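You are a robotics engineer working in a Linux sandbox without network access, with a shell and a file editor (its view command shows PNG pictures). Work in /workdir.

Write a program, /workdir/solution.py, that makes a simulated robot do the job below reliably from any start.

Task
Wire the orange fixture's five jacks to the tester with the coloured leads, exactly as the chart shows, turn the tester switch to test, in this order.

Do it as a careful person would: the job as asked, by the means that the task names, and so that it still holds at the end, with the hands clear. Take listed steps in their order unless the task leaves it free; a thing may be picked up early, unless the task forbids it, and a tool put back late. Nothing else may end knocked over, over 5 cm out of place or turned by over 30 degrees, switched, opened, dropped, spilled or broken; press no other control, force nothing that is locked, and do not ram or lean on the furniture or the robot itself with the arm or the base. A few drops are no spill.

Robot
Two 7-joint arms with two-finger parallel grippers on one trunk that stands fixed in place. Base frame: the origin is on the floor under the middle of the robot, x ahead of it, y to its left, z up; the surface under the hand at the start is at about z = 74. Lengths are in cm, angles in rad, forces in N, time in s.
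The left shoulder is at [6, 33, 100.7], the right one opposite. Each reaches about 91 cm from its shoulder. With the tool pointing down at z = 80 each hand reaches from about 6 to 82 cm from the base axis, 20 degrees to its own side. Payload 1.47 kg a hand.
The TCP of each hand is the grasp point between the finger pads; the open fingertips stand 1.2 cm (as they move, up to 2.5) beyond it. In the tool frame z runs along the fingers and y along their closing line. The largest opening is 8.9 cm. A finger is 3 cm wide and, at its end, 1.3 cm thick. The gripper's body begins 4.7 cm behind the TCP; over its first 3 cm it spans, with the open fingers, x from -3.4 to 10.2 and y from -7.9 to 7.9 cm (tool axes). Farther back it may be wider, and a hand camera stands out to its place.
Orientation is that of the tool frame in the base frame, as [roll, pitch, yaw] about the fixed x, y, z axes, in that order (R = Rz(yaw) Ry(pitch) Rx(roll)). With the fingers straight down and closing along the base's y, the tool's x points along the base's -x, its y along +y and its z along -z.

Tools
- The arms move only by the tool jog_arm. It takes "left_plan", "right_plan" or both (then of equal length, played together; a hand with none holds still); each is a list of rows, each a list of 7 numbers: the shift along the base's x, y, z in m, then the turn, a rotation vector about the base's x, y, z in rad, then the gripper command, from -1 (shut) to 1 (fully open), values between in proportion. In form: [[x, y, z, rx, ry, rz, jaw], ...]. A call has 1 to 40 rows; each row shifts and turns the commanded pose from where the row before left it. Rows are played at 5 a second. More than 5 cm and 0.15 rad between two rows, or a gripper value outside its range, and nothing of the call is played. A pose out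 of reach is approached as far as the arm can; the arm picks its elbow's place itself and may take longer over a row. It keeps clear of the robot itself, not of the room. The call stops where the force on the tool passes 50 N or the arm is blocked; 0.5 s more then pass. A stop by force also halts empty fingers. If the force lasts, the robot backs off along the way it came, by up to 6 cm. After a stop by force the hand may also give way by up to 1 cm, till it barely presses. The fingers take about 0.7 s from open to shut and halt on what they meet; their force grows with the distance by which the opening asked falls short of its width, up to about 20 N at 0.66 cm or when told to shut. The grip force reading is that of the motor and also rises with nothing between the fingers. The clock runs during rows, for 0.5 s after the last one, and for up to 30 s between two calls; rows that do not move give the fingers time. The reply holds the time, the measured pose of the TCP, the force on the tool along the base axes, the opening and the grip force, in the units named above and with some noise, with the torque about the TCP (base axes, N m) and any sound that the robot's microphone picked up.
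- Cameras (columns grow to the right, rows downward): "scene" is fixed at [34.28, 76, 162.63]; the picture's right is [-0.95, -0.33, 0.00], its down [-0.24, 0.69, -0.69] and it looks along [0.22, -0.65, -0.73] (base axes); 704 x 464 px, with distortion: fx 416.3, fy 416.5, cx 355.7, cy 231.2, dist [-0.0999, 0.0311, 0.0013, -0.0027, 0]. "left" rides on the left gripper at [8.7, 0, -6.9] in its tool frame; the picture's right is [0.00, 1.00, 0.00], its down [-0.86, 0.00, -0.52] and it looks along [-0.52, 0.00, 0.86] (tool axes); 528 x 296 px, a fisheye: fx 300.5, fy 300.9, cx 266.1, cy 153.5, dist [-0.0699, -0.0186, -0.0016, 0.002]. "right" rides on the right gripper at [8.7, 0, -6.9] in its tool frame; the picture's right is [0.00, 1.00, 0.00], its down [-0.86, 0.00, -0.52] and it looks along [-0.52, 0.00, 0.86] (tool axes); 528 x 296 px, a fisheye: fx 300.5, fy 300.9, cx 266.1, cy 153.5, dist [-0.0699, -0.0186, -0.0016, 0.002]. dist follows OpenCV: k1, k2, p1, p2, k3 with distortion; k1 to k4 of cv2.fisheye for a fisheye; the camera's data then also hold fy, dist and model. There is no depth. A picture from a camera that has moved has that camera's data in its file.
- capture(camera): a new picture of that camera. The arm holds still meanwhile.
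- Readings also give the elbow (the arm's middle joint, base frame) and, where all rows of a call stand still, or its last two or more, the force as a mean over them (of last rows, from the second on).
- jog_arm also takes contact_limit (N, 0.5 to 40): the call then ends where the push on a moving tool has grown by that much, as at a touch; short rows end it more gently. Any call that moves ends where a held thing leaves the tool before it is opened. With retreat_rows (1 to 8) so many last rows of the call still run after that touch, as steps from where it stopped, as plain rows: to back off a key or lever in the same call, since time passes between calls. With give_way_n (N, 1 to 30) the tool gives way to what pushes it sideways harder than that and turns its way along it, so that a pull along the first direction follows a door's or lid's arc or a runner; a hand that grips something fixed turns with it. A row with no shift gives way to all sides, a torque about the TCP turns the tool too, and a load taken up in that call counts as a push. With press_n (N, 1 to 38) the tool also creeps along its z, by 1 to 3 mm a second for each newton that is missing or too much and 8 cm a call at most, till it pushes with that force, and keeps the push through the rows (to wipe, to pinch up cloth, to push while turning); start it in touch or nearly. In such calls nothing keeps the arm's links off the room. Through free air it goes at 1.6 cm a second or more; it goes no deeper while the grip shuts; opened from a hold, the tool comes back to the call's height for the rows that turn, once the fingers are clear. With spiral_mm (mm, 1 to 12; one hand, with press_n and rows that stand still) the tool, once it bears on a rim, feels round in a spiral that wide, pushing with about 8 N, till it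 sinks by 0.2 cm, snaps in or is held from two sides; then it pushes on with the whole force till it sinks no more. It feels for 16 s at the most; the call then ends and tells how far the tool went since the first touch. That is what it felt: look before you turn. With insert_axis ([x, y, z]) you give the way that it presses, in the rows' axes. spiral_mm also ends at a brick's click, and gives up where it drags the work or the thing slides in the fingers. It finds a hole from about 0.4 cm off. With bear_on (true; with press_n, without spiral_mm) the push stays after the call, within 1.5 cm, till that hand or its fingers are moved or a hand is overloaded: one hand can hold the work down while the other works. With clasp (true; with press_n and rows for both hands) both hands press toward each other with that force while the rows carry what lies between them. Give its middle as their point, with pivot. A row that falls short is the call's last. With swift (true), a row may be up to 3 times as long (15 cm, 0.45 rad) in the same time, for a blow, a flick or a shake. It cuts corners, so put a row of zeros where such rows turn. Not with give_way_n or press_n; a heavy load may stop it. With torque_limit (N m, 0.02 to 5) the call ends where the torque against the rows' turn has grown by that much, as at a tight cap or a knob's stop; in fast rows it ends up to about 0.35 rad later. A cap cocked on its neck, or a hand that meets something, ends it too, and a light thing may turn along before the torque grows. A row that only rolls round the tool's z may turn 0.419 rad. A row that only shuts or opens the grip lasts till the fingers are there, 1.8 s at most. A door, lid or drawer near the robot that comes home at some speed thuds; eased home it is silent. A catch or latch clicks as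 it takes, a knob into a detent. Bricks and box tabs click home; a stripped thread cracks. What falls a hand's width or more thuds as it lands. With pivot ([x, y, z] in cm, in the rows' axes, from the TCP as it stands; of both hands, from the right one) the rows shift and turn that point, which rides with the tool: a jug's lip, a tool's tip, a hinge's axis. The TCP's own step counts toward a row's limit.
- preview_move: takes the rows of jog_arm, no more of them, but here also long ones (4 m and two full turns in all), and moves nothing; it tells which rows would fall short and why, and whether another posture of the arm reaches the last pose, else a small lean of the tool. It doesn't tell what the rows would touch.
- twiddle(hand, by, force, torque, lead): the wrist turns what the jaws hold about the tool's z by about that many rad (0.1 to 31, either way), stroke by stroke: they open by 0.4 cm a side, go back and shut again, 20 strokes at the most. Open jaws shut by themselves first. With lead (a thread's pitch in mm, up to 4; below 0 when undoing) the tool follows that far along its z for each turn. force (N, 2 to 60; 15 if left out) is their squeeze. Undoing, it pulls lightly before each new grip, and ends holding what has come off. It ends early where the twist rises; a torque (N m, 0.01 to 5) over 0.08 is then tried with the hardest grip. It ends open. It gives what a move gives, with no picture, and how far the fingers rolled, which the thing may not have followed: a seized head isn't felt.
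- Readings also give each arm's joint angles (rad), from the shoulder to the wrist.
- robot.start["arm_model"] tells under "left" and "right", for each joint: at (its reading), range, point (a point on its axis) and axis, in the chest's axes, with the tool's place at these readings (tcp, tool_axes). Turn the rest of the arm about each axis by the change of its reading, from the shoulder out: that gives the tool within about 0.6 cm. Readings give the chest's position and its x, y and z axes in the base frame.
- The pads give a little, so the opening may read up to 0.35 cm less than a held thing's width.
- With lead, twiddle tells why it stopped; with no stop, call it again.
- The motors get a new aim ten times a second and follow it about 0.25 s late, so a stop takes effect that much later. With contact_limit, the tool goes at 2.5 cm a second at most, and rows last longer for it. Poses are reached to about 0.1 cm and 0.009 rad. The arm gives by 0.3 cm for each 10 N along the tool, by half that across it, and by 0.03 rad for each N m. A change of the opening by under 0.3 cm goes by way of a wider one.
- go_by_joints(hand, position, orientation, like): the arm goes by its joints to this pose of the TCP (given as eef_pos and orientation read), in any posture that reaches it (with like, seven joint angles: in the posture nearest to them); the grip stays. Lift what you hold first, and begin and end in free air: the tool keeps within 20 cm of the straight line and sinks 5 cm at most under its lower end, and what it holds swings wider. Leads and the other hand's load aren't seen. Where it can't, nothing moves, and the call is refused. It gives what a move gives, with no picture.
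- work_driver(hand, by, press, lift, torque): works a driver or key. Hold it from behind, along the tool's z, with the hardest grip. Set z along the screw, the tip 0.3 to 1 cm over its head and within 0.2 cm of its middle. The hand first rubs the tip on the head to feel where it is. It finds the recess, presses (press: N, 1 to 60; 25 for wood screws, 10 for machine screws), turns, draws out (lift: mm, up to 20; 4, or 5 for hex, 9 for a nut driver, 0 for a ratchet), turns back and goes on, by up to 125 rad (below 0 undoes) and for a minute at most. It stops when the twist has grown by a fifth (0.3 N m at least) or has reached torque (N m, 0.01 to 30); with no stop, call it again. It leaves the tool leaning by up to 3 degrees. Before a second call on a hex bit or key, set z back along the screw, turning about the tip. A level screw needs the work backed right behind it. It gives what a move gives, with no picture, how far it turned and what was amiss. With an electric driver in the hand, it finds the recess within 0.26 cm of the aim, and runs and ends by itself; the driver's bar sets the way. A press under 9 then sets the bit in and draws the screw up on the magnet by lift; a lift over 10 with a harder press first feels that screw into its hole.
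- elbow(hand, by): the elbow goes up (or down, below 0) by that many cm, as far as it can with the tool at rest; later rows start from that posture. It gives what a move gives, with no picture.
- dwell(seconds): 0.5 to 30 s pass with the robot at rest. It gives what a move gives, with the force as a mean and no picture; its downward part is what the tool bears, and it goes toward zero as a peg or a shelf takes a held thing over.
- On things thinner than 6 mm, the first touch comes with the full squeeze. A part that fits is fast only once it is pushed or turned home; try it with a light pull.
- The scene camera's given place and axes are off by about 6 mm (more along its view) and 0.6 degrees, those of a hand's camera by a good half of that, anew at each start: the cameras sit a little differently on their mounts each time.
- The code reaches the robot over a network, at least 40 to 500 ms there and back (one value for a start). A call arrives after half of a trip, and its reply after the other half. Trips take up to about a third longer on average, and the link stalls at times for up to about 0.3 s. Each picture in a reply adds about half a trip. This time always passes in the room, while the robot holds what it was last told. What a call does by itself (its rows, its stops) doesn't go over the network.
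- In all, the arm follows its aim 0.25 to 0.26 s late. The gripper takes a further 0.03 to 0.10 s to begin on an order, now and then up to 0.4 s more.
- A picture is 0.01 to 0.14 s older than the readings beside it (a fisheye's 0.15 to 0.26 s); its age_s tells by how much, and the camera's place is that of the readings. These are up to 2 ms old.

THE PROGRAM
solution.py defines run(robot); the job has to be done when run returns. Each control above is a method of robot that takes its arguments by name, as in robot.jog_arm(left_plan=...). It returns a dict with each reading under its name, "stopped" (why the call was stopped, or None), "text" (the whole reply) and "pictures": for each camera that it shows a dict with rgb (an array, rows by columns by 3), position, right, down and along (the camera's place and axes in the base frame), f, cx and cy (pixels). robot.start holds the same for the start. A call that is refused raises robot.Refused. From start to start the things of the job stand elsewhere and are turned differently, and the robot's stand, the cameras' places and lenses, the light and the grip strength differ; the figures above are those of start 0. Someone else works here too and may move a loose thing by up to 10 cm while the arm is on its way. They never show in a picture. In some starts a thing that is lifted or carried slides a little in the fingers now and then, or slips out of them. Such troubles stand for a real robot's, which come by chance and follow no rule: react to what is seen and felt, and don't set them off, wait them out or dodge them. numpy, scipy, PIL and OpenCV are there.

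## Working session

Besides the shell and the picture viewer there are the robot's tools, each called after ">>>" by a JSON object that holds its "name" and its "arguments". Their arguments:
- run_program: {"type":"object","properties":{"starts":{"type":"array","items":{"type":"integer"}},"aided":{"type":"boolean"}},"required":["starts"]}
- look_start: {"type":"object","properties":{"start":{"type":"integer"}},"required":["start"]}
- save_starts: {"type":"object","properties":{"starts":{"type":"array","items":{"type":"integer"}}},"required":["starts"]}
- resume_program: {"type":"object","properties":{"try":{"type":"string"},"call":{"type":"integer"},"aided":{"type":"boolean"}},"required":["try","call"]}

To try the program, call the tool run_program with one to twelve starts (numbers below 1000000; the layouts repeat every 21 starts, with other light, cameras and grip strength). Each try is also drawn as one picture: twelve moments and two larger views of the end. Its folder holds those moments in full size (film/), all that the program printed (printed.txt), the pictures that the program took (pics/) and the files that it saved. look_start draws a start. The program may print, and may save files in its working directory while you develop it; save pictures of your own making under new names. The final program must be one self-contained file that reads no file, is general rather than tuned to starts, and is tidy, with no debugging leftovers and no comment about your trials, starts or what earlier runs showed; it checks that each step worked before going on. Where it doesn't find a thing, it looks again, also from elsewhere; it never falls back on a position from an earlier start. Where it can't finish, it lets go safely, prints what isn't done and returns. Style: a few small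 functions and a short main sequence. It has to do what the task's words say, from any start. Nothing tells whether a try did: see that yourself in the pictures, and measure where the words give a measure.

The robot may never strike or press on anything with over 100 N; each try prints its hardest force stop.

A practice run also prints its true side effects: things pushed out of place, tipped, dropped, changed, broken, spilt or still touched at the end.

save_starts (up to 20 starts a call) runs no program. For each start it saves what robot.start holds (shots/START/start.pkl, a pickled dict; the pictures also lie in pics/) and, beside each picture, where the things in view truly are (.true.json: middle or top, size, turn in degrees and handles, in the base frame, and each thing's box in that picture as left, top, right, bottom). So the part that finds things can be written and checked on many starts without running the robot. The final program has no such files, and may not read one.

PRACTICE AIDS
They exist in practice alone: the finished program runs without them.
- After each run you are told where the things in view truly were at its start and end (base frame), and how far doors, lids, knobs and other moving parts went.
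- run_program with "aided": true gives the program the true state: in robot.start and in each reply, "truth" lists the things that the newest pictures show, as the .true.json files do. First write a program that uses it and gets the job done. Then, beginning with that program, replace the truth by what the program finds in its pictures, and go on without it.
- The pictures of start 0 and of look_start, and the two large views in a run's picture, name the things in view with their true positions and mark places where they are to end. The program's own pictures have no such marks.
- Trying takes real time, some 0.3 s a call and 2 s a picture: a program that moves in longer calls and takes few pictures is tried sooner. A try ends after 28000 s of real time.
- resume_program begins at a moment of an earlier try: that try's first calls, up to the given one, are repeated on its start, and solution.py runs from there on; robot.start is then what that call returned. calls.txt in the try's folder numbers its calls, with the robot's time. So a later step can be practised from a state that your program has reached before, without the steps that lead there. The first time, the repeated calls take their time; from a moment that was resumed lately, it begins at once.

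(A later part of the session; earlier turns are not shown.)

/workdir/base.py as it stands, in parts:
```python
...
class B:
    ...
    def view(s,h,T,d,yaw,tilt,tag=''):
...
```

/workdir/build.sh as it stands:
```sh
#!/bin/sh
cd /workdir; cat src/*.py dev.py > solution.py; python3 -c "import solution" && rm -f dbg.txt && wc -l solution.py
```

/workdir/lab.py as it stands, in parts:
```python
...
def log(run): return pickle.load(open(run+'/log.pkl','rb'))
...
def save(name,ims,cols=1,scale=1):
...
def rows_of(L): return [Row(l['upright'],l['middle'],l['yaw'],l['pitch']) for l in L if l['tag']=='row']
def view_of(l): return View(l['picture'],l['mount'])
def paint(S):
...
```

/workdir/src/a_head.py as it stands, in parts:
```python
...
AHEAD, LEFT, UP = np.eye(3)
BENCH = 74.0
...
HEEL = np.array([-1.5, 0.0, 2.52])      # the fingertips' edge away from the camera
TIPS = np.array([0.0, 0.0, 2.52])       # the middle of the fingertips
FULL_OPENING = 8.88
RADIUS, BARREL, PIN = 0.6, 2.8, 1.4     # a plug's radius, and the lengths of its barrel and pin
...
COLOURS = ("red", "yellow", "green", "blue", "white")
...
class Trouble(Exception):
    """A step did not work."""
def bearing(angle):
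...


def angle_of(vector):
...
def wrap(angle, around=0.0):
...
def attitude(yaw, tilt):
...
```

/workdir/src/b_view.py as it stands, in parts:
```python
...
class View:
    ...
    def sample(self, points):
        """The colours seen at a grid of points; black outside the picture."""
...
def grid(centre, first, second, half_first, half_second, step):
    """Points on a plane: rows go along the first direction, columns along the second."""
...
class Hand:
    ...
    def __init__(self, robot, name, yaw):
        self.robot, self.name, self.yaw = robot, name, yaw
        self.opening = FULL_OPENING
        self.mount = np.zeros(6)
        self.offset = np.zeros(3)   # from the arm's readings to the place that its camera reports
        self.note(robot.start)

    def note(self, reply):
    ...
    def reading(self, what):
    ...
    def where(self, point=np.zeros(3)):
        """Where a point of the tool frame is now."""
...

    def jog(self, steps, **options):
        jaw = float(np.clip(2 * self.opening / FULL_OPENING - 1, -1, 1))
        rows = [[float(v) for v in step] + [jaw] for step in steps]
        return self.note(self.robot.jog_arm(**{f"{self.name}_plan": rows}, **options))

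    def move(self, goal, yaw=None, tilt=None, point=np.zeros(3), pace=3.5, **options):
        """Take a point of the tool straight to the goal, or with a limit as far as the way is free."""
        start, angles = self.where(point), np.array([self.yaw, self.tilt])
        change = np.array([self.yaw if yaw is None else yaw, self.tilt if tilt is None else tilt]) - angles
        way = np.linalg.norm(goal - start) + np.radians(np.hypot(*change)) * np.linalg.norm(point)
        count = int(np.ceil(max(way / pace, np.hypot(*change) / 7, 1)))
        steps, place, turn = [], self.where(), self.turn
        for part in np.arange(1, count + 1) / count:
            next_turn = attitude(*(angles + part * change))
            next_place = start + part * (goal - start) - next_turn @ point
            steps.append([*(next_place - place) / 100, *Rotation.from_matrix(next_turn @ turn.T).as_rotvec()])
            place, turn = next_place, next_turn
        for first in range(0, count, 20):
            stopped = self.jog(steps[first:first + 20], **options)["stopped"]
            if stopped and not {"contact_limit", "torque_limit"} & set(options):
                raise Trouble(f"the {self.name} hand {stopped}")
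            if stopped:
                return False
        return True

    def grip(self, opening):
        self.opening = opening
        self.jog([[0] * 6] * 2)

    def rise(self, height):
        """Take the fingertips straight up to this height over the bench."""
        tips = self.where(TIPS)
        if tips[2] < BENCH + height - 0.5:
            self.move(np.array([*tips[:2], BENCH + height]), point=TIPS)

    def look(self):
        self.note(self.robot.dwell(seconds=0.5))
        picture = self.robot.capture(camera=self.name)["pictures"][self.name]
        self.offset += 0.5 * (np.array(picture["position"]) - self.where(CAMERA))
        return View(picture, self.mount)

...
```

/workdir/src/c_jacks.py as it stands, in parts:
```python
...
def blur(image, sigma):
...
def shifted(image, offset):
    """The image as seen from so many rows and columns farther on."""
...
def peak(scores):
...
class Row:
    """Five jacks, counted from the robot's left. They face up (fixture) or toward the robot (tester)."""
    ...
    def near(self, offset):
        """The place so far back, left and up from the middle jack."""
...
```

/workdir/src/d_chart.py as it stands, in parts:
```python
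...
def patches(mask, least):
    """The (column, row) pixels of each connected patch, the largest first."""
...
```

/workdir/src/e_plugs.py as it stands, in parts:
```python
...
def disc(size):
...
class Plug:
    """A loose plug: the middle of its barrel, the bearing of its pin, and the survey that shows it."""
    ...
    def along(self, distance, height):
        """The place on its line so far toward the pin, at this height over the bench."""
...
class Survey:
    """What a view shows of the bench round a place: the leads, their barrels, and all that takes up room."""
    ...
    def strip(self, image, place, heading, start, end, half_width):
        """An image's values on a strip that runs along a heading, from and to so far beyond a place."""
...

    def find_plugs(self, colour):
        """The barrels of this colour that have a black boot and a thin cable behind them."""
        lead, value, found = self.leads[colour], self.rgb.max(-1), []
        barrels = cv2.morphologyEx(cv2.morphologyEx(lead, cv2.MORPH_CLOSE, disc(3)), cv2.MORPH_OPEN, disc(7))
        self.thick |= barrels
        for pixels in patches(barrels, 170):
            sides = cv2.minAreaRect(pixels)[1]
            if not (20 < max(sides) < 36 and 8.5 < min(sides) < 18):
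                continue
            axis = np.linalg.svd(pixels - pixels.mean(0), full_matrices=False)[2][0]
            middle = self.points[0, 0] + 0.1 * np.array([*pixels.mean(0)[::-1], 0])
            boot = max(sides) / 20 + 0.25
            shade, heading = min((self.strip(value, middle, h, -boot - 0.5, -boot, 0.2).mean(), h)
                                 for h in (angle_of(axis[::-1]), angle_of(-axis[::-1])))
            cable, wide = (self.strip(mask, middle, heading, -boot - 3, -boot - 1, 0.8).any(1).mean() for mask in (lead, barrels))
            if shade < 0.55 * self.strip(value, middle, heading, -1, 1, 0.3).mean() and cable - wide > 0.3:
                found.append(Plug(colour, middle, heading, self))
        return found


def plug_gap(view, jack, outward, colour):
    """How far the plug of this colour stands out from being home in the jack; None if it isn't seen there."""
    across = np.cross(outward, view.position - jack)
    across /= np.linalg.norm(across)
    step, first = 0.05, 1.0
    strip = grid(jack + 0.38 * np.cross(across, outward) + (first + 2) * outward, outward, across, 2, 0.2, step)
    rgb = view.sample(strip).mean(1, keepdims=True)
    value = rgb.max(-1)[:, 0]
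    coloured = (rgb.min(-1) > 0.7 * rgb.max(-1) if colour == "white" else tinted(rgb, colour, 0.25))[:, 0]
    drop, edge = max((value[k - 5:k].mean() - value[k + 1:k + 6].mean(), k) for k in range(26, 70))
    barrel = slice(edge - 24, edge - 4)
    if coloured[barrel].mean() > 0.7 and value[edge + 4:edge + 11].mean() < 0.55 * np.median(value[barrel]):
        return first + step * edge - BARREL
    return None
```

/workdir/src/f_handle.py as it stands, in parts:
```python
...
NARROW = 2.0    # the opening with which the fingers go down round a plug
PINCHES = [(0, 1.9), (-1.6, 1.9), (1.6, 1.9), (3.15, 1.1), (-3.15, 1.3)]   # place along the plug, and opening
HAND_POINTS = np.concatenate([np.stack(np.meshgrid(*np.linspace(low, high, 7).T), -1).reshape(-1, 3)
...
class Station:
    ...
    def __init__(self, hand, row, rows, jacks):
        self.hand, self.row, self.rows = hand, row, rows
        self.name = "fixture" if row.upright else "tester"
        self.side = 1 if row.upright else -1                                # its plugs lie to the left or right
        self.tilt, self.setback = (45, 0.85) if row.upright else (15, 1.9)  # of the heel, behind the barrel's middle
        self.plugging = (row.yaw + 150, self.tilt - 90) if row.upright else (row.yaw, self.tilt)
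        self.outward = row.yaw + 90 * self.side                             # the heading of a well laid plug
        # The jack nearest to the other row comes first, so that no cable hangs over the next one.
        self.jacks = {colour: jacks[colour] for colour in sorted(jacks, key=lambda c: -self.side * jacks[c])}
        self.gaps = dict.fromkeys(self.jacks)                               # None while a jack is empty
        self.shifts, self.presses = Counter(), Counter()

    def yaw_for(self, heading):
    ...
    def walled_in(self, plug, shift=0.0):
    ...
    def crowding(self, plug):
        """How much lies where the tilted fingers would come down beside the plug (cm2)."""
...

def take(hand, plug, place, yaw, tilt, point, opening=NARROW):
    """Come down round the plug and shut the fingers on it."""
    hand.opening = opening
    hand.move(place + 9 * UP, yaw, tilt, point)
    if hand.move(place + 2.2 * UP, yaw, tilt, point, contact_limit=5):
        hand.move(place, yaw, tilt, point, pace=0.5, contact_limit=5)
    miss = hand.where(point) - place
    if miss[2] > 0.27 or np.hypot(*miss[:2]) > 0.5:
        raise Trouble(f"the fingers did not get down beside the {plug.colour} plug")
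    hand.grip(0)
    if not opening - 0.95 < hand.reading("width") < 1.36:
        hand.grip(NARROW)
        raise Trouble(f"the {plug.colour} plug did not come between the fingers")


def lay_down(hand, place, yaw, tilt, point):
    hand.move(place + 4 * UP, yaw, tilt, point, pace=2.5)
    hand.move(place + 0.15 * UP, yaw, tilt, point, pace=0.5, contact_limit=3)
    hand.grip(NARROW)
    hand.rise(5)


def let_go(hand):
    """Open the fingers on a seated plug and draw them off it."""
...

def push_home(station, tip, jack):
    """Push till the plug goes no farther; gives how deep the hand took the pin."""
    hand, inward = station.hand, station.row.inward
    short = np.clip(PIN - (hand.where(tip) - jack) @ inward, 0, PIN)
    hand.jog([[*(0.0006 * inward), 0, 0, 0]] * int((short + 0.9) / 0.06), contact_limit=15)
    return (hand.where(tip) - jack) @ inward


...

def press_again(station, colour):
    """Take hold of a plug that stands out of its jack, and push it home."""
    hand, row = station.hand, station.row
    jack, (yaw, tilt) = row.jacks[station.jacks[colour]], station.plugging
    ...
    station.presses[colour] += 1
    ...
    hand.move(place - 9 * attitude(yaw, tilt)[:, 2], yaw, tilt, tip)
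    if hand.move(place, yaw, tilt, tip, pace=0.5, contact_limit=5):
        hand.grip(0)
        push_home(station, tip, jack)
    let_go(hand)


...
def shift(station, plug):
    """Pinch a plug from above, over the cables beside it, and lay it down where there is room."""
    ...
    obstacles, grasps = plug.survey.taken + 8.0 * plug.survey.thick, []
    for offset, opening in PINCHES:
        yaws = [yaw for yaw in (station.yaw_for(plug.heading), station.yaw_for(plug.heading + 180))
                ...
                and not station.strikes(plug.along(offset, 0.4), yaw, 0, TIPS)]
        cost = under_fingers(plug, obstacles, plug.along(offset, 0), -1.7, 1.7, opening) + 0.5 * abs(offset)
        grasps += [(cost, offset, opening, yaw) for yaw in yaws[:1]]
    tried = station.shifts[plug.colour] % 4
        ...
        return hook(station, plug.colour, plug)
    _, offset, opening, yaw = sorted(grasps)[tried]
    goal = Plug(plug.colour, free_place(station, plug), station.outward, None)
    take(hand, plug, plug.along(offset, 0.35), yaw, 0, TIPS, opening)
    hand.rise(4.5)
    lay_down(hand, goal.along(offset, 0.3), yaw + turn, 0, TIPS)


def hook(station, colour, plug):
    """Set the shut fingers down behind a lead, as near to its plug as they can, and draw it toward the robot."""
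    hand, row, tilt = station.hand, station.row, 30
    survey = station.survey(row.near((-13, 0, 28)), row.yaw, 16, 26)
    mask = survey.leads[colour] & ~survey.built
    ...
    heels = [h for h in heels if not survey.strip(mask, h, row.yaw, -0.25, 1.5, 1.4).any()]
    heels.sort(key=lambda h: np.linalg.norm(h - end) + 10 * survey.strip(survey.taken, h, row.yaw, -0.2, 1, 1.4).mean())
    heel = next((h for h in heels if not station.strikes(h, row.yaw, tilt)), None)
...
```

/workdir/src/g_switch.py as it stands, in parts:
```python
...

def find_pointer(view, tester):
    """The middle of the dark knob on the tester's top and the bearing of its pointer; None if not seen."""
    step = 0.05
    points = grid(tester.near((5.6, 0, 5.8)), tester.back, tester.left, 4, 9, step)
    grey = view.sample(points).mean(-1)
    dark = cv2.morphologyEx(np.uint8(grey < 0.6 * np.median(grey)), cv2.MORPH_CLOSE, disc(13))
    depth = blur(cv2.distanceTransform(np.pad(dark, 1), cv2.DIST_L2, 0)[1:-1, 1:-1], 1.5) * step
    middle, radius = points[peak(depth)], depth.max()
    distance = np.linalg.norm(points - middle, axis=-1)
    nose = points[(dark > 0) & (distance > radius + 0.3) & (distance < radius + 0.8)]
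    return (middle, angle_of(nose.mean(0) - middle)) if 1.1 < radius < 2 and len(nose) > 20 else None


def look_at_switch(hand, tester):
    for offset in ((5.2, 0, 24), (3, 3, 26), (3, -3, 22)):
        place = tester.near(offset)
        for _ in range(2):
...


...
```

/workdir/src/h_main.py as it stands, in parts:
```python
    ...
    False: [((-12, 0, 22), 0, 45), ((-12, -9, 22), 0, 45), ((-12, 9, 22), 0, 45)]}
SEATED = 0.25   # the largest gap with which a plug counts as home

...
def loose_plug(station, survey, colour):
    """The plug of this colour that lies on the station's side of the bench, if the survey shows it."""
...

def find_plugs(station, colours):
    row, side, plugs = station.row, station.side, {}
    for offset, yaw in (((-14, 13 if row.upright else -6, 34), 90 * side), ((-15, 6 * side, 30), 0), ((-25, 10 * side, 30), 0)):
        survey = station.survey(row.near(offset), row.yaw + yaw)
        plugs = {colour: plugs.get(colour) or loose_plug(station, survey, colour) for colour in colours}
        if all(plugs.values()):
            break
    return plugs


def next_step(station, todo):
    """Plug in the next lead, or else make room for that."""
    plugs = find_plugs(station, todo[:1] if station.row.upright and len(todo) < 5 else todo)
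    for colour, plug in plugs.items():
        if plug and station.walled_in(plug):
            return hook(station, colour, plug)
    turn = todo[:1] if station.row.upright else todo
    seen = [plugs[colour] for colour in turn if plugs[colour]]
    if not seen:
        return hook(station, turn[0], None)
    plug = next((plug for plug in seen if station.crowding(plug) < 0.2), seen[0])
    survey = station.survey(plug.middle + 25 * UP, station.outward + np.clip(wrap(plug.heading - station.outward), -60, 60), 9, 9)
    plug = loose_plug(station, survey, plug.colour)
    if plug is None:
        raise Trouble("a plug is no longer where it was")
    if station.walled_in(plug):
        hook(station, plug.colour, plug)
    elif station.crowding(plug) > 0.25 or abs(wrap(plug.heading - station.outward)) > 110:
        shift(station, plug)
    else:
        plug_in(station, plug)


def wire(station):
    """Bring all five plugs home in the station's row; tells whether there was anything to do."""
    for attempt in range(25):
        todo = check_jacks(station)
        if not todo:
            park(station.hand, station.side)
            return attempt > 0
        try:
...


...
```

>>> {"name": "run_program", "arguments": {"starts": [33]}}

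```text
start 33: the program ran to its end; ended at 78 s after 34 calls; force stops 0; side effects: none; picture: runs/020_start33/film.png
truly, at the start (base frame, cm): red test lead middle [52.6, 10.2, 74.2]; red plug middle [52.6, 36.1, 74.6], turned -177.0 degrees; red plug middle [52.6, -15.7, 74.6], turned -2.0 degrees; yellow test lead middle [43.7, 11.5, 74.2]; yellow plug middle [43.0, 37.4, 74.6], turned -178.0 degrees; yellow plug middle [44.5, -14.4, 74.6], turned -8.0 degrees; green test lead middle [62.0, 12.4, 74.2]; green plug middle [62.6, 38.3, 74.6], turned 0.0 degrees; green plug middle [60.8, -13.5, 74.6], turned 175.0 degrees; blue test lead middle [47.9, 10.9, 74.2]; blue plug middle [46.1, 36.7, 74.6], turned 4.0 degrees; blue plug middle [49.6, -14.9, 74.6], turned 3.0 degrees; white test lead middle [61.7, 14.0, 74.3]; white plug middle [57.1, 39.5, 74.6], turned 10.0 degrees; white plug middle [66.6, -11.4, 74.6], turned -170.0 degrees; tester switch middle [72.8, -7.0, 83.7], turned to 0.0 degrees (shut 0.0, open 90.0)
truly, at the end (base frame, cm): red test lead middle [52.6, 10.2, 74.2]; red plug middle [52.6, 36.1, 74.6], turned -177.0 degrees; red plug middle [52.6, -15.7, 74.6], turned -2.0 degrees; yellow test lead middle [43.7, 11.5, 74.2]; yellow plug middle [43.0, 37.4, 74.6], turned -178.0 degrees; yellow plug middle [44.5, -14.4, 74.6], turned -8.0 degrees; green test lead middle [62.0, 12.4, 74.2]; green plug middle [62.6, 38.3, 74.6], turned 0.0 degrees; green plug middle [60.8, -13.5, 74.6], turned 175.0 degrees; blue test lead middle [47.9, 10.9, 74.2]; blue plug middle [46.1, 36.7, 74.6], turned 4.0 degrees; blue plug middle [49.6, -14.9, 74.6], turned 3.0 degrees; white test lead middle [61.7, 14.0, 74.3]; white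 plug middle [57.1, 39.5, 74.6], turned 10.0 degrees; white plug middle [66.6, -11.4, 74.6], turned -170.0 degrees; tester switch middle [72.8, -7.0, 83.7], turned to 0.0 degrees (shut 0.0, open 90.0)
truly, parts that move: tester switch turns from 0 (shut) to 90 (open) degrees: 0 at the start, 0 to 0 on the way, 0 at the end
```

```bash
cd /workdir && grep '^E' runs/020_start33/dbg.txt
```

```text
E far [ 0.06  0.04 -0.16] None
E above [ 0.11  0.42 -0.13] None
E down [ 0.07  0.12 -0.17] None
E dwell [ 0.09  0.15 -0.15] None
E slow [0.1  0.22 0.04] None
E zero [0.11 0.2  0.06] None
E fix miss [-0.1  -0.15 -0.01] [0.01 0.05 0.05] None
E fix miss [-0.02  0.04 -0.04] [-0.01  0.09  0.01] None
E above [-0.01  0.08  0.02] None
E down [-0.01  0.1  -0.03] None
E dwell [-0.01  0.11 -0.02] None
E slow [-0.14  0.07 -0.03] None
E zero [-0.15  0.07 -0.05] None
E fix miss [-0.03  0.02  0.1 ] [-0.18  0.09  0.05] None
E fix miss [ 0.01 -0.14 -0.01] [-0.17 -0.05  0.04] None
E above [-0.09  0.08 -0.09] None
E down [-0.1   0.31 -0.07] None
E dwell [-0.12  0.31 -0.06] None
E slow [-0.17  0.14 -0.05] None
E zero [-0.16  0.15 -0.03] None
E fix miss [ 0.02 -0.03  0.04] [-0.14  0.12  0.01] None
E fix miss [ 0.02 -0.13 -0.03] [-0.12 -0.01 -0.02] None
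E above [-0.05  0.11 -0.1 ] None
E down [-0.04  0.07 -0.36] None
E dwell [-0.04  0.07 -0.39] None
E slow [-0.03  0.09 -0.18] None
E zero [-0.04  0.09 -0.16] None
E fix miss [0.02 0.03 0.03] [-0.02  0.12 -0.13] None
E fix miss [-0.04 -0.08  0.  ] [-0.06  0.04 -0.13] None
```

```bash
cd /workdir && cat > ed.py <<'E'
def sub(p,a,b):
    s=open(p).read(); assert a in s,(p,a); open(p,'w').write(s.replace(a,b))
def between(p,a,b,new):
    s=open(p).read(); i=s.index(a); j=s.index(b,i) if b else len(s); open(p,'w').write(s[:i]+new+s[j:])
A,B,C,D,E_,F,G,H=['src/'+n+'.py' for n in 'a_head b_view c_jacks d_chart e_plugs f_handle g_switch h_main'.split()]
E
python3 - <<'E'
from ed import *
sub(B,'''        self.note(robot.start)
''','''        self.stray = np.zeros(3)    # by how much the hand stands off the place that it was sent to
        self.note(robot.start)
''')
between(B,'    def jog(','    def grip(','''    def jog(self, steps, **options):
        jaw = float(np.clip(2 * self.opening / FULL_OPENING - 1, -1, 1))
        rows = [[float(v) for v in step] + [jaw] for step in steps]
        reply = self.note(self.robot.jog_arm(**{f"{self.name}_plan": rows}, **options))
        if reply["stopped"]:
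            self.stray = np.zeros(3)
        return reply

    def move(self, goal, yaw=None, tilt=None, point=np.zeros(3), pace=3.5, **options):
        """Take a point of the tool straight to the goal, or with a limit as far as the way is free."""
        start, angles = self.where(point) - self.stray, np.array([self.yaw, self.tilt])
        change = np.array([self.yaw if yaw is None else yaw, self.tilt if tilt is None else tilt]) - angles
        way = np.linalg.norm(goal - start) + np.radians(np.hypot(*change)) * np.linalg.norm(point)
        count = int(np.ceil(max(way / pace, np.hypot(*change) / 7, 1)))
        steps, place, turn = [], start - self.turn @ point, self.turn
        for part in np.arange(1, count + 1) / count:
            next_turn = attitude(*(angles + part * change))
            next_place = start + part * (goal - start) - next_turn @ point
            steps.append([*(next_place - place) / 100, *Rotation.from_matrix(next_turn @ turn.T).as_rotvec()])
            place, turn = next_place, next_turn
        for first in range(0, count, 20):
            stopped = self.jog(steps[first:first + 20], **options)["stopped"]
            if stopped and not {"contact_limit", "torque_limit"} & set(options):
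                raise Trouble(f"the {self.name} hand was {stopped.split(';')[0]}")
            if stopped:
                return False
        miss = self.where(point) - goal
        self.stray = 0.6 * miss * (np.linalg.norm(miss) < 0.7)
        return True

    def settle(self, goal, yaw, tilt, point, **options):
        """Move slowly to the goal, and aim anew till the hand is close to it or touches something."""
        for _ in range(4):
            if not self.move(goal, yaw, tilt, point, pace=0.5, **options) or np.abs(self.where(point) - goal).max() < 0.13:
                break

    def take_posture(self, like):
        """Bring the arm's joints near to these angles, and the hand back to where it is."""
        try:
            self.note(self.robot.go_by_joints(hand=self.name, position=self.reading("eef_pos").tolist(),
                                              orientation=self.reading("orientation").tolist(), like=like))
        except self.robot.Refused:
            pass

''')
between(E_,'        lead, value, found =','def plug_gap','''        lead, value, found = self.leads[colour], self.rgb.max(-1), []
        others = cv2.dilate(np.uint8(np.any([self.leads[c] for c in COLOURS if c != colour], 0)), disc(5))
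        whole = cv2.morphologyEx(lead, cv2.MORPH_CLOSE, disc(3)) | cv2.morphologyEx(lead, cv2.MORPH_CLOSE, disc(13)) & others
        barrels = cv2.morphologyEx(whole, cv2.MORPH_OPEN, disc(7))
        self.thick |= barrels
        for pixels in patches(barrels, 170):
            sides = cv2.minAreaRect(pixels)[1]
            if not (20 < max(sides) < 36 and 8.5 < min(sides) < 18):
                continue
            axis = np.linalg.svd(pixels - pixels.mean(0), full_matrices=False)[2][0]
            middle, end = self.points[0, 0] + 0.1 * np.array([*pixels.mean(0)[::-1], 0]), -max(sides) / 20 - 0.25
            for heading in (angle_of(axis[::-1]), angle_of(-axis[::-1])):
                shade, covered = (self.strip(image, middle, heading, end - 0.5, end, 0.2).mean() for image in (value, others))
                cable, wide = (self.strip(mask, middle, heading, end - 3, end - 1, 0.8).any(1).mean() for mask in (lead, barrels))
                dark = shade < 0.55 * self.strip(value, middle, heading, -1, 1, 0.3).mean()
                if cable - wide > (0.3 if dark else 0.6) and (dark or covered > 0.3):
                    found.append(Plug(colour, middle, heading, self))
        return found


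''')
between(G,'def find_pointer','def look_at_switch','''def find_pointer(view, tester):
    """The middle of the knob on the tester's top and the bearing of its white mark; None if not seen."""
    step, radius = 0.05, 1.5
    points = grid(tester.near((5.6, 0, 5.8)), tester.back, tester.left, 5, 9, step)
    shades = blur(np.log(view.sample(points).mean(-1) + 10), 1.0)
    rises = [np.clip(shifted(shades, (radius + 0.15) * bearing(a) / step) - shifted(shades, (radius - 0.15) * bearing(a) / step), 0, 0.4)
             for a in range(0, 360, 10)]
    rim = blur(np.mean(rises, 0), 1.5)[35:-35, 35:-35]
    middle = points[35:-35, 35:-35][peak(rim)]
    lines = [view.sample(grid(middle + 1.2 * UP + bearing(a), bearing(a), bearing(a + 90), 0.4, 0.3, 0.1)).mean((0, 2))
             for a in range(-180, 180)]
    marks = [line[3] - max(line[0], line[6]) for line in lines]
    return (middle, np.argmax(marks) - 180.0) if rim.max() > 0.2 and max(marks) > 30 else None


''')
sub(F,'(row.yaw + 150, self.tilt - 90)','(row.yaw + 142, self.tilt - 90)')
sub(F,'PINCHES = [(0, 1.9), (-1.6, 1.9), (1.6, 1.9), (3.15, 1.1), (-3.15, 1.3)]   # place along the plug, and opening',
'''# Ways to pinch a plug from above: the place along it, the fingertips' height, their opening, and a penalty
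PINCHES = [(0, 0.35, 1.9, 0), (-1.6, 0.35, 1.9, 0.8), (1.6, 0.35, 1.9, 1.0), (-3.15, 0.15, 1.4, 1.4), (3.15, 0.15, 1.1, 2.0)]''')
between(F,'def take(','def lay_down','''def take(hand, plug, place, yaw, tilt, point, opening, highest):
    """Come down round the plug and shut the fingers on it."""
    hand.opening = opening
    hand.move(place + 9 * UP, yaw, tilt, point)
    if hand.move(place + 2.2 * UP, yaw, tilt, point, contact_limit=5):
        hand.settle(place, yaw, tilt, point, contact_limit=5)
    if hand.where(point)[2] > BENCH + highest or np.hypot(*(hand.where(point) - place)[:2]) > 0.5:
        raise Trouble(f"the fingers did not get down beside the {plug.colour} plug")
    hand.grip(0)
    if not (1.05 if opening > 1.5 else 0.2) < hand.reading("width") < 1.36:
        hand.grip(NARROW)
        raise Trouble(f"the {plug.colour} plug did not come between the fingers")


''')
between(F,'def push_home','def press_again','''def push_home(hand, inward, short):
    """Push the held plug, which may be so far short of home, till it goes no farther."""
    hand.jog([[*(0.0006 * inward), 0, 0, 0]] * int((np.clip(short, 0, PIN) + 0.9) / 0.06), contact_limit=15)


def plug_in(station, plug):
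    """Pick the plug up, carry it to its jack, feel for the hole and push it home."""
    hand, row = station.hand, station.row
    jack, (yaw, tilt) = row.jacks[station.jacks[plug.colour]], station.plugging
    lying = plug.along(-station.setback, 0.08), station.yaw_for(plug.heading), station.tilt, HEEL
    take(hand, plug, *lying, NARROW, 0.3)
    tip = (plug.along(BARREL / 2 + PIN, RADIUS) - hand.where()) @ hand.turn * [1, 0, 1]
    hand.move(hand.where(tip) + 2.5 * UP, point=tip)
    hand.move(hand.where(tip) + 7 * UP - 3 * bearing(plug.heading), point=tip)
    hand.move(jack - 4 * row.inward + (0 if row.upright else 4) * UP, yaw, tilt, tip, pace=2.5)
    hand.move(jack - 2 * row.inward, yaw, tilt, tip, contact_limit=8)
    hand.settle(jack - 0.45 * row.inward, yaw, tilt, tip, contact_limit=5)
    snapped = False
    if hand.reading("width") > 1 and np.linalg.norm(np.cross(hand.where(tip) - jack, row.inward)) < 0.6:
        reply = hand.jog([[0] * 6] * 5, press_n=13, spiral_mm=5, insert_axis=row.inward.tolist())
        snapped = "snap" in reply.get("heard", "")
    if hand.reading("width") < 0.2:
        let_go(hand)
        raise Trouble(f"the {plug.colour} plug slipped out of the fingers")
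    depth = (hand.where(tip) - jack) @ row.inward
    if not snapped and depth < 0.4:
        hand.move(hand.where(tip) - 4 * row.inward, point=tip)
        hand.rise(10)
        lay_down(hand, *lying)
        raise Trouble(f"the {plug.colour} plug did not find its jack")
    push_home(hand, row.inward, PIN - depth)
    station.gaps[plug.colour] = 0.0
    let_go(hand)


''')
sub(F,'''    if hand.move(place, yaw, tilt, tip, pace=0.5, contact_limit=5):
        hand.grip(0)
        push_home(station, tip, jack)
''','''    hand.settle(place, yaw, tilt, tip, contact_limit=5)
    hand.grip(0)
    if hand.reading("width") > 1:
        push_home(hand, row.inward, station.gaps[colour])
''')
sub(F,'for offset, opening in PINCHES:','for offset, height, opening, penalty in PINCHES:')
sub(F,'''opening) + 0.5 * abs(offset)
        grasps += [(cost, offset, opening, yaw)''','''opening) + penalty
        grasps += [(cost, offset, height, opening, yaw)''')
sub(F,'_, offset, opening, yaw = sorted','_, offset, height, opening, yaw = sorted')
sub(F,'''plug.along(offset, 0.35), yaw, 0, TIPS, opening)
    hand.rise(4.5)
    lay_down(hand, goal.along(offset, 0.3), yaw + turn, 0, TIPS)''','''plug.along(offset, height), yaw, 0, TIPS, opening, 0.62)
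    hand.rise(4.5)
    lay_down(hand, goal.along(offset, height), yaw + turn, 0, TIPS)''')
sub(F,'''    heels.sort(key=lambda h: np.linalg.norm(h - end) + 10''','''    heels.sort(key=lambda h: abs(np.linalg.norm(h - end) - (0 if plug else 5)) + 10''')
between(H,'def find_plugs','def wire','''def find_plugs(station, colours):
    row, side, plugs = station.row, station.side, {}
    for offset, yaw in (((-14, 13 if row.upright else -6, 34), 90 * side), ((-15, 6 * side, 30), 0), ((-25, 10 * side, 30), 0)):
        survey = station.survey(row.near(offset), row.yaw + yaw)
        if row.upright and yaw and station.hand.reading("joint angles")[0] > 1.7:
            station.hand.take_posture(LEFT_POSTURE)
        plugs = {colour: plugs.get(colour) or loose_plug(station, survey, colour) for colour in colours}
        if all(plugs.values()):
            break
    return plugs


def burying(station, plug, plugs):
    """How badly this plug's cable, once it hangs from the tester, may cover the other plugs."""
    row, jack = station.row, station.row.jacks[station.jacks[plug.colour]]
    return sum(max(17 + (other.middle - jack) @ row.back, 0) for other in plugs
               if other is not plug and (other.middle - jack) @ row.left > -3.5)


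def next_step(station, todo):
    """Plug in the next lead, or else make room for that."""
    untouched = len(todo) == len(COLOURS)
    plugs = find_plugs(station, todo[:1] if station.row.upright and not untouched else todo)
    for colour, plug in plugs.items():
        if station.walled_in(plug) if plug else untouched and station.hooks[colour] < 2:
            return hook(station, colour, plug)
    seen = [plugs[colour] for colour in (todo[:1] if station.row.upright else todo) if plugs[colour]]
    if not seen:
        return hook(station, todo[0], None)
    plug = min(seen, key=lambda plug: burying(station, plug, seen))
    yaw = station.outward + np.clip(wrap(plug.heading - station.outward), -60, 60)
    for aside in (0, -5 * station.row.back):
        close = loose_plug(station, station.survey(plug.middle + aside + 25 * UP, yaw, 12, 12), plug.colour)
        if close:
            plug = close
            break
    if station.walled_in(plug):
        hook(station, plug.colour, plug)
    elif station.crowding(plug) > 0.25 or abs(wrap(plug.heading - station.outward)) > 110:
        shift(station, plug)
    elif close:
        plug_in(station, plug)
    else:
        raise Trouble(f"the {plug.colour} plug is no longer where it was")


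''')
sub(H,'''SEATED =''','''LEFT_POSTURE = [1.3, 0.3, -0.9, 1.8, -0.2, 1.6, 2.1]   # joint angles that leave room for turning a plug upright
SEATED =''')
sub(F,'self.shifts, self.presses = Counter(), Counter()','self.hooks, self.shifts, self.presses = Counter(), Counter(), Counter()')
sub(F,'''    survey = station.survey(row.near((-13, 0, 28))''','''    station.hooks[colour] += 1
    survey = station.survey(row.near((-13, 0, 28))''')
E
python3 - <<'E'
from lab import *
for r in ('runs/019_start35','runs/019_start25','runs/019_start39','runs/019_start34'):
    L=log(r); T=rows_of(L)[1]
    print(r,[(f[0][:2].round(2).tolist(),f[1]) if f else None for l in L if l['tag']=='look_at_switch' for f in [find_pointer(view_of(l),T)]])
L=[l for l in log('runs/018_start2') if l.get('hand')=='right']; T=Row(False,[67.7,-7,77.83],0); print([find_pointer(view_of(l),T) for l in L])
ims=[]
for r,c,ctr,t in (('runs/019_start33','white',[60,-9],300),('runs/019_start38','yellow',[61,-4],310)):
    L=log(r); R=rows_of(L); k=[l for l in L if l['tag'] in('find_plugs','next_step') and l['time']>t][:4]
    for l in k:
        S=Survey(view_of(l),R,np.array(ctr),6,7); P=[p for p in S.plugs if p.colour==c]; print(l['tag'],[(p.middle[:2].round(2).tolist(),round(p.heading)) for p in P])
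        ims+=[S.rgb[::-1,::-1],paint(S)]
save('a',ims,8,1.35)
E
```

```text
runs/019_start35 [([72.7, -7.05], np.float64(45.0)), ([72.7, -6.9], np.float64(35.0)), ([72.7, -7.05], np.float64(45.0)), ([72.65, -7.15], np.float64(47.0)), ([72.7, -7.05], np.float64(44.0))]
runs/019_start25 [([67.82, -16.82], np.float64(45.0)), ([67.82, -16.72], np.float64(36.0)), ([67.72, -16.97], np.float64(48.0)), ([67.82, -16.87], np.float64(46.0))]
runs/019_start39 [([72.78, -6.84], np.float64(45.0)), ([72.73, -6.89], np.float64(44.0)), ([72.78, -6.74], np.float64(37.0)), ([72.78, -6.84], np.float64(45.0)), ([72.73, -6.99], np.float64(50.0)), ([72.78, -6.84], np.float64(43.0))]
runs/019_start34 [([72.74, -7.1], np.float64(45.0)), ([72.69, -7.05], np.float64(38.0)), ([72.69, -7.25], np.float64(49.0)), ([72.74, -7.1], np.float64(46.0))]
[(array([72.6 , -6.9 , 83.63]), np.float64(32.0)), None, (array([72.6 , -6.85, 83.63]), np.float64(-33.0))]
find_plugs []
find_plugs [([61.09, -10.57], -60)]
find_plugs []
next_step []
find_plugs []
find_plugs [([62.13, -3.97], -63)]
next_step [([62.13, -4.06], -63)]
find_plugs []
```

View /workdir/v/a.png

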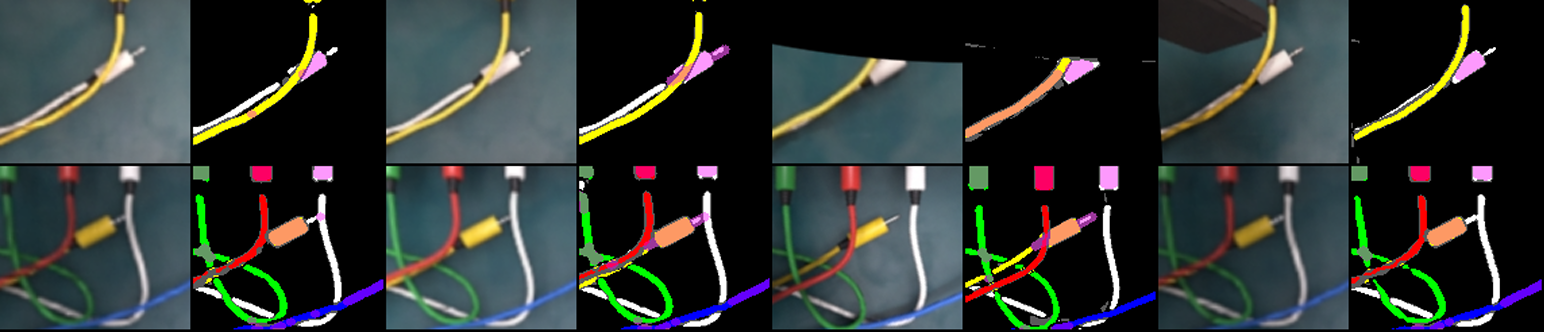

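```bash
cd /workdir && ./build.sh && wc -l src/*.py dev.py && cat src/a_head.py src/b_view.py
```

```text
893 solution.py
   49 src/a_head.py
  125 src/b_view.py
   93 src/c_jacks.py
   74 src/d_chart.py
   99 src/e_plugs.py
  188 src/f_handle.py
   51 src/g_switch.py
  160 src/h_main.py
   54 dev.py
  893 total
"""Wire the fixture to the tester as the chart shows, then turn the tester's switch to TEST.

Lengths are in cm and angles in degrees. A hand's attitude is a yaw (the bearing of its camera
side) and a tilt (how far the fingers lean from straight down toward that side).
"""
from collections import Counter

import cv2
import numpy as np
from scipy.optimize import least_squares, linear_sum_assignment
from scipy.spatial.transform import Rotation

AHEAD, LEFT, UP = np.eye(3)
BENCH = 74.0
CAMERA = np.array([8.68, 0.0, -6.95])   # the hand camera, in the tool frame
HEEL = np.array([-1.5, 0.0, 2.52])      # the fingertips' edge away from the camera
TIPS = np.array([0.0, 0.0, 2.52])       # the middle of the fingertips
FULL_OPENING = 8.88
RADIUS, BARREL, PIN = 0.6, 2.8, 1.4     # a plug's radius, and the lengths of its barrel and pin
# Boxes, as their lowest and highest corners: round the middle jack (back, left, up), and in the tool frame
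FIXTURE_SHAPE = [((-4.2, -12.5, -6), (5.2, 12.5, -2.4)), ((-1, -12.2, -6), (1, 12.2, 0))]
TESTER_SHAPE = [((0, -11.8, -6), (12, 11.8, 4.7))]
HAND_SHAPE = [((-1.5, -2.3, 1.3), (1.5, 2.3, 2.52)), ((-1.5, -2.7, -1), (1.5, 2.7, 1.3)), ((-2, -5.2, -4.7), (2, 5.2, -1)),
              ((-3.6, -5.3, -9), (10.2, 5.3, -4.7))]
LETTERS = "ABCDE"
COLOURS = ("red", "yellow", "green", "blue", "white")
HUES = {"red": (-4, 12), "orange": (21, 12), "yellow": (52, 18), "green": (125, 28), "blue": (223, 13)}


class Trouble(Exception):
    """A step did not work."""


def bearing(angle):
    return np.array([np.cos(np.radians(angle)), np.sin(np.radians(angle)), 0.0])


def angle_of(vector):
    return np.degrees(np.arctan2(vector[1], vector[0]))


def wrap(angle, around=0.0):
    return around + (angle - around + 180) % 360 - 180


def attitude(yaw, tilt):
    return Rotation.from_euler("xyz", [180, -tilt, yaw], degrees=True).as_matrix()


# ---------------------------------------------------------------- cameras and arms

class View:
    """A hand camera's picture, placed with the correction found for the camera's mount."""

    def __init__(self, picture, mount=np.zeros(6)):
        self.picture = picture
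        given = np.array([picture["right"], picture["down"], picture["along"]], float)
        self.position = np.array(picture["position"], float) + mount[:3] @ given
        self.axes = Rotation.from_rotvec(mount[3:]).as_matrix().T @ given

    def project(self, points):
        p = self.picture
        x, y, z = np.moveaxis((points - self.position) @ self.axes.T, -1, 0)
        radius = np.maximum(np.hypot(x, y), 1e-9)
        theta = np.minimum(np.arctan2(radius, z), 1.4)
        scale = theta * np.polyval([*p["dist"][::-1], 1.0], theta ** 2) / radius
        return np.stack([p["cx"] + p["f"] * x * scale, p["cy"] + p["fy"] * y * scale], -1)

    def sample(self, points):
        """The colours seen at a grid of points; black outside the picture."""
        pixels = self.project(points).astype(np.float32)
        rgb = np.asarray(self.picture["rgb"], np.float32)
        return cv2.remap(rgb, pixels[..., 0], pixels[..., 1], cv2.INTER_LINEAR)


def grid(centre, first, second, half_first, half_second, step):
    """Points on a plane: rows go along the first direction, columns along the second."""
    a, b = (np.arange(-round(h / step), round(h / step) + 1) * step for h in (half_first, half_second))
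    return centre + a[:, None, None] * first + b[None, :, None] * second


class Hand:
    """One arm with its gripper and camera. Its yaw counts whole turns, as the wrist does."""

    def __init__(self, robot, name, yaw):
        self.robot, self.name, self.yaw = robot, name, yaw
        self.opening = FULL_OPENING
        self.mount = np.zeros(6)
        self.offset = np.zeros(3)   # from the arm's readings to the place that its camera reports
        self.stray = np.zeros(3)    # by how much the hand stands off the place that it was sent to
        self.note(robot.start)

    def note(self, reply):
        self.reply = reply
        roll, pitch, yaw = self.reading("orientation")
        self.turn = Rotation.from_euler("xyz", [roll, pitch, yaw]).as_matrix()
        self.yaw, self.tilt = wrap(np.degrees(yaw), self.yaw), -np.degrees(pitch)
        return reply

    def reading(self, what):
        return np.array(self.reply[f"{self.name}_{what}"])

    def where(self, point=np.zeros(3)):
        """Where a point of the tool frame is now."""
        return self.reading("eef_pos") + self.offset + self.turn @ point

    def jog(self, steps, **options):
        jaw = float(np.clip(2 * self.opening / FULL_OPENING - 1, -1, 1))
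        rows = [[float(v) for v in step] + [jaw] for step in steps]
        reply = self.note(self.robot.jog_arm(**{f"{self.name}_plan": rows}, **options))
        if reply["stopped"]:
            self.stray = np.zeros(3)
        return reply

    def move(self, goal, yaw=None, tilt=None, point=np.zeros(3), pace=3.5, **options):
        """Take a point of the tool straight to the goal, or with a limit as far as the way is free."""
        start, angles = self.where(point) - self.stray, np.array([self.yaw, self.tilt])
        change = np.array([self.yaw if yaw is None else yaw, self.tilt if tilt is None else tilt]) - angles
        way = np.linalg.norm(goal - start) + np.radians(np.hypot(*change)) * np.linalg.norm(point)
        count = int(np.ceil(max(way / pace, np.hypot(*change) / 7, 1)))
        steps, place, turn = [], start - self.turn @ point, self.turn
        for part in np.arange(1, count + 1) / count:
            next_turn = attitude(*(angles + part * change))
            next_place = start + part * (goal - start) - next_turn @ point
            steps.append([*(next_place - place) / 100, *Rotation.from_matrix(next_turn @ turn.T).as_rotvec()])
            place, turn = next_place, next_turn
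        for first in range(0, count, 20):
            stopped = self.jog(steps[first:first + 20], **options)["stopped"]
            if stopped and not {"contact_limit", "torque_limit"} & set(options):
                raise Trouble(f"the {self.name} hand was {stopped.split(';')[0]}")
            if stopped:
                return False
        miss = self.where(point) - goal
        self.stray = 0.6 * miss * (np.linalg.norm(miss) < 0.7)
        return True

    def settle(self, goal, yaw, tilt, point, **options):
        """Move slowly to the goal, and aim anew till the hand is close to it or touches something."""
        for _ in range(4):
            if not self.move(goal, yaw, tilt, point, pace=0.5, **options) or np.abs(self.where(point) - goal).max() < 0.13:
                break

    def take_posture(self, like):
        """Bring the arm's joints near to these angles, and the hand back to where it is."""
        try:
            self.note(self.robot.go_by_joints(hand=self.name, position=self.reading("eef_pos").tolist(),
                                              orientation=self.reading("orientation").tolist(), like=like))
        except self.robot.Refused:
            pass

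    def grip(self, opening):
        self.opening = opening
        self.jog([[0] * 6] * 2)

    def rise(self, height):
        """Take the fingertips straight up to this height over the bench."""
        tips = self.where(TIPS)
        if tips[2] < BENCH + height - 0.5:
            self.move(np.array([*tips[:2], BENCH + height]), point=TIPS)

    def look(self):
        self.note(self.robot.dwell(seconds=0.5))
        picture = self.robot.capture(camera=self.name)["pictures"][self.name]
        self.offset += 0.5 * (np.array(picture["position"]) - self.where(CAMERA))
        return View(picture, self.mount)

    def look_from(self, place, yaw, tilt):
        """Take the camera to this place and look, with the fingers open to be out of the way."""
        self.rise(13)
        self.opening = FULL_OPENING
        self.move(place, yaw, tilt, CAMERA)
        return self.look()
```

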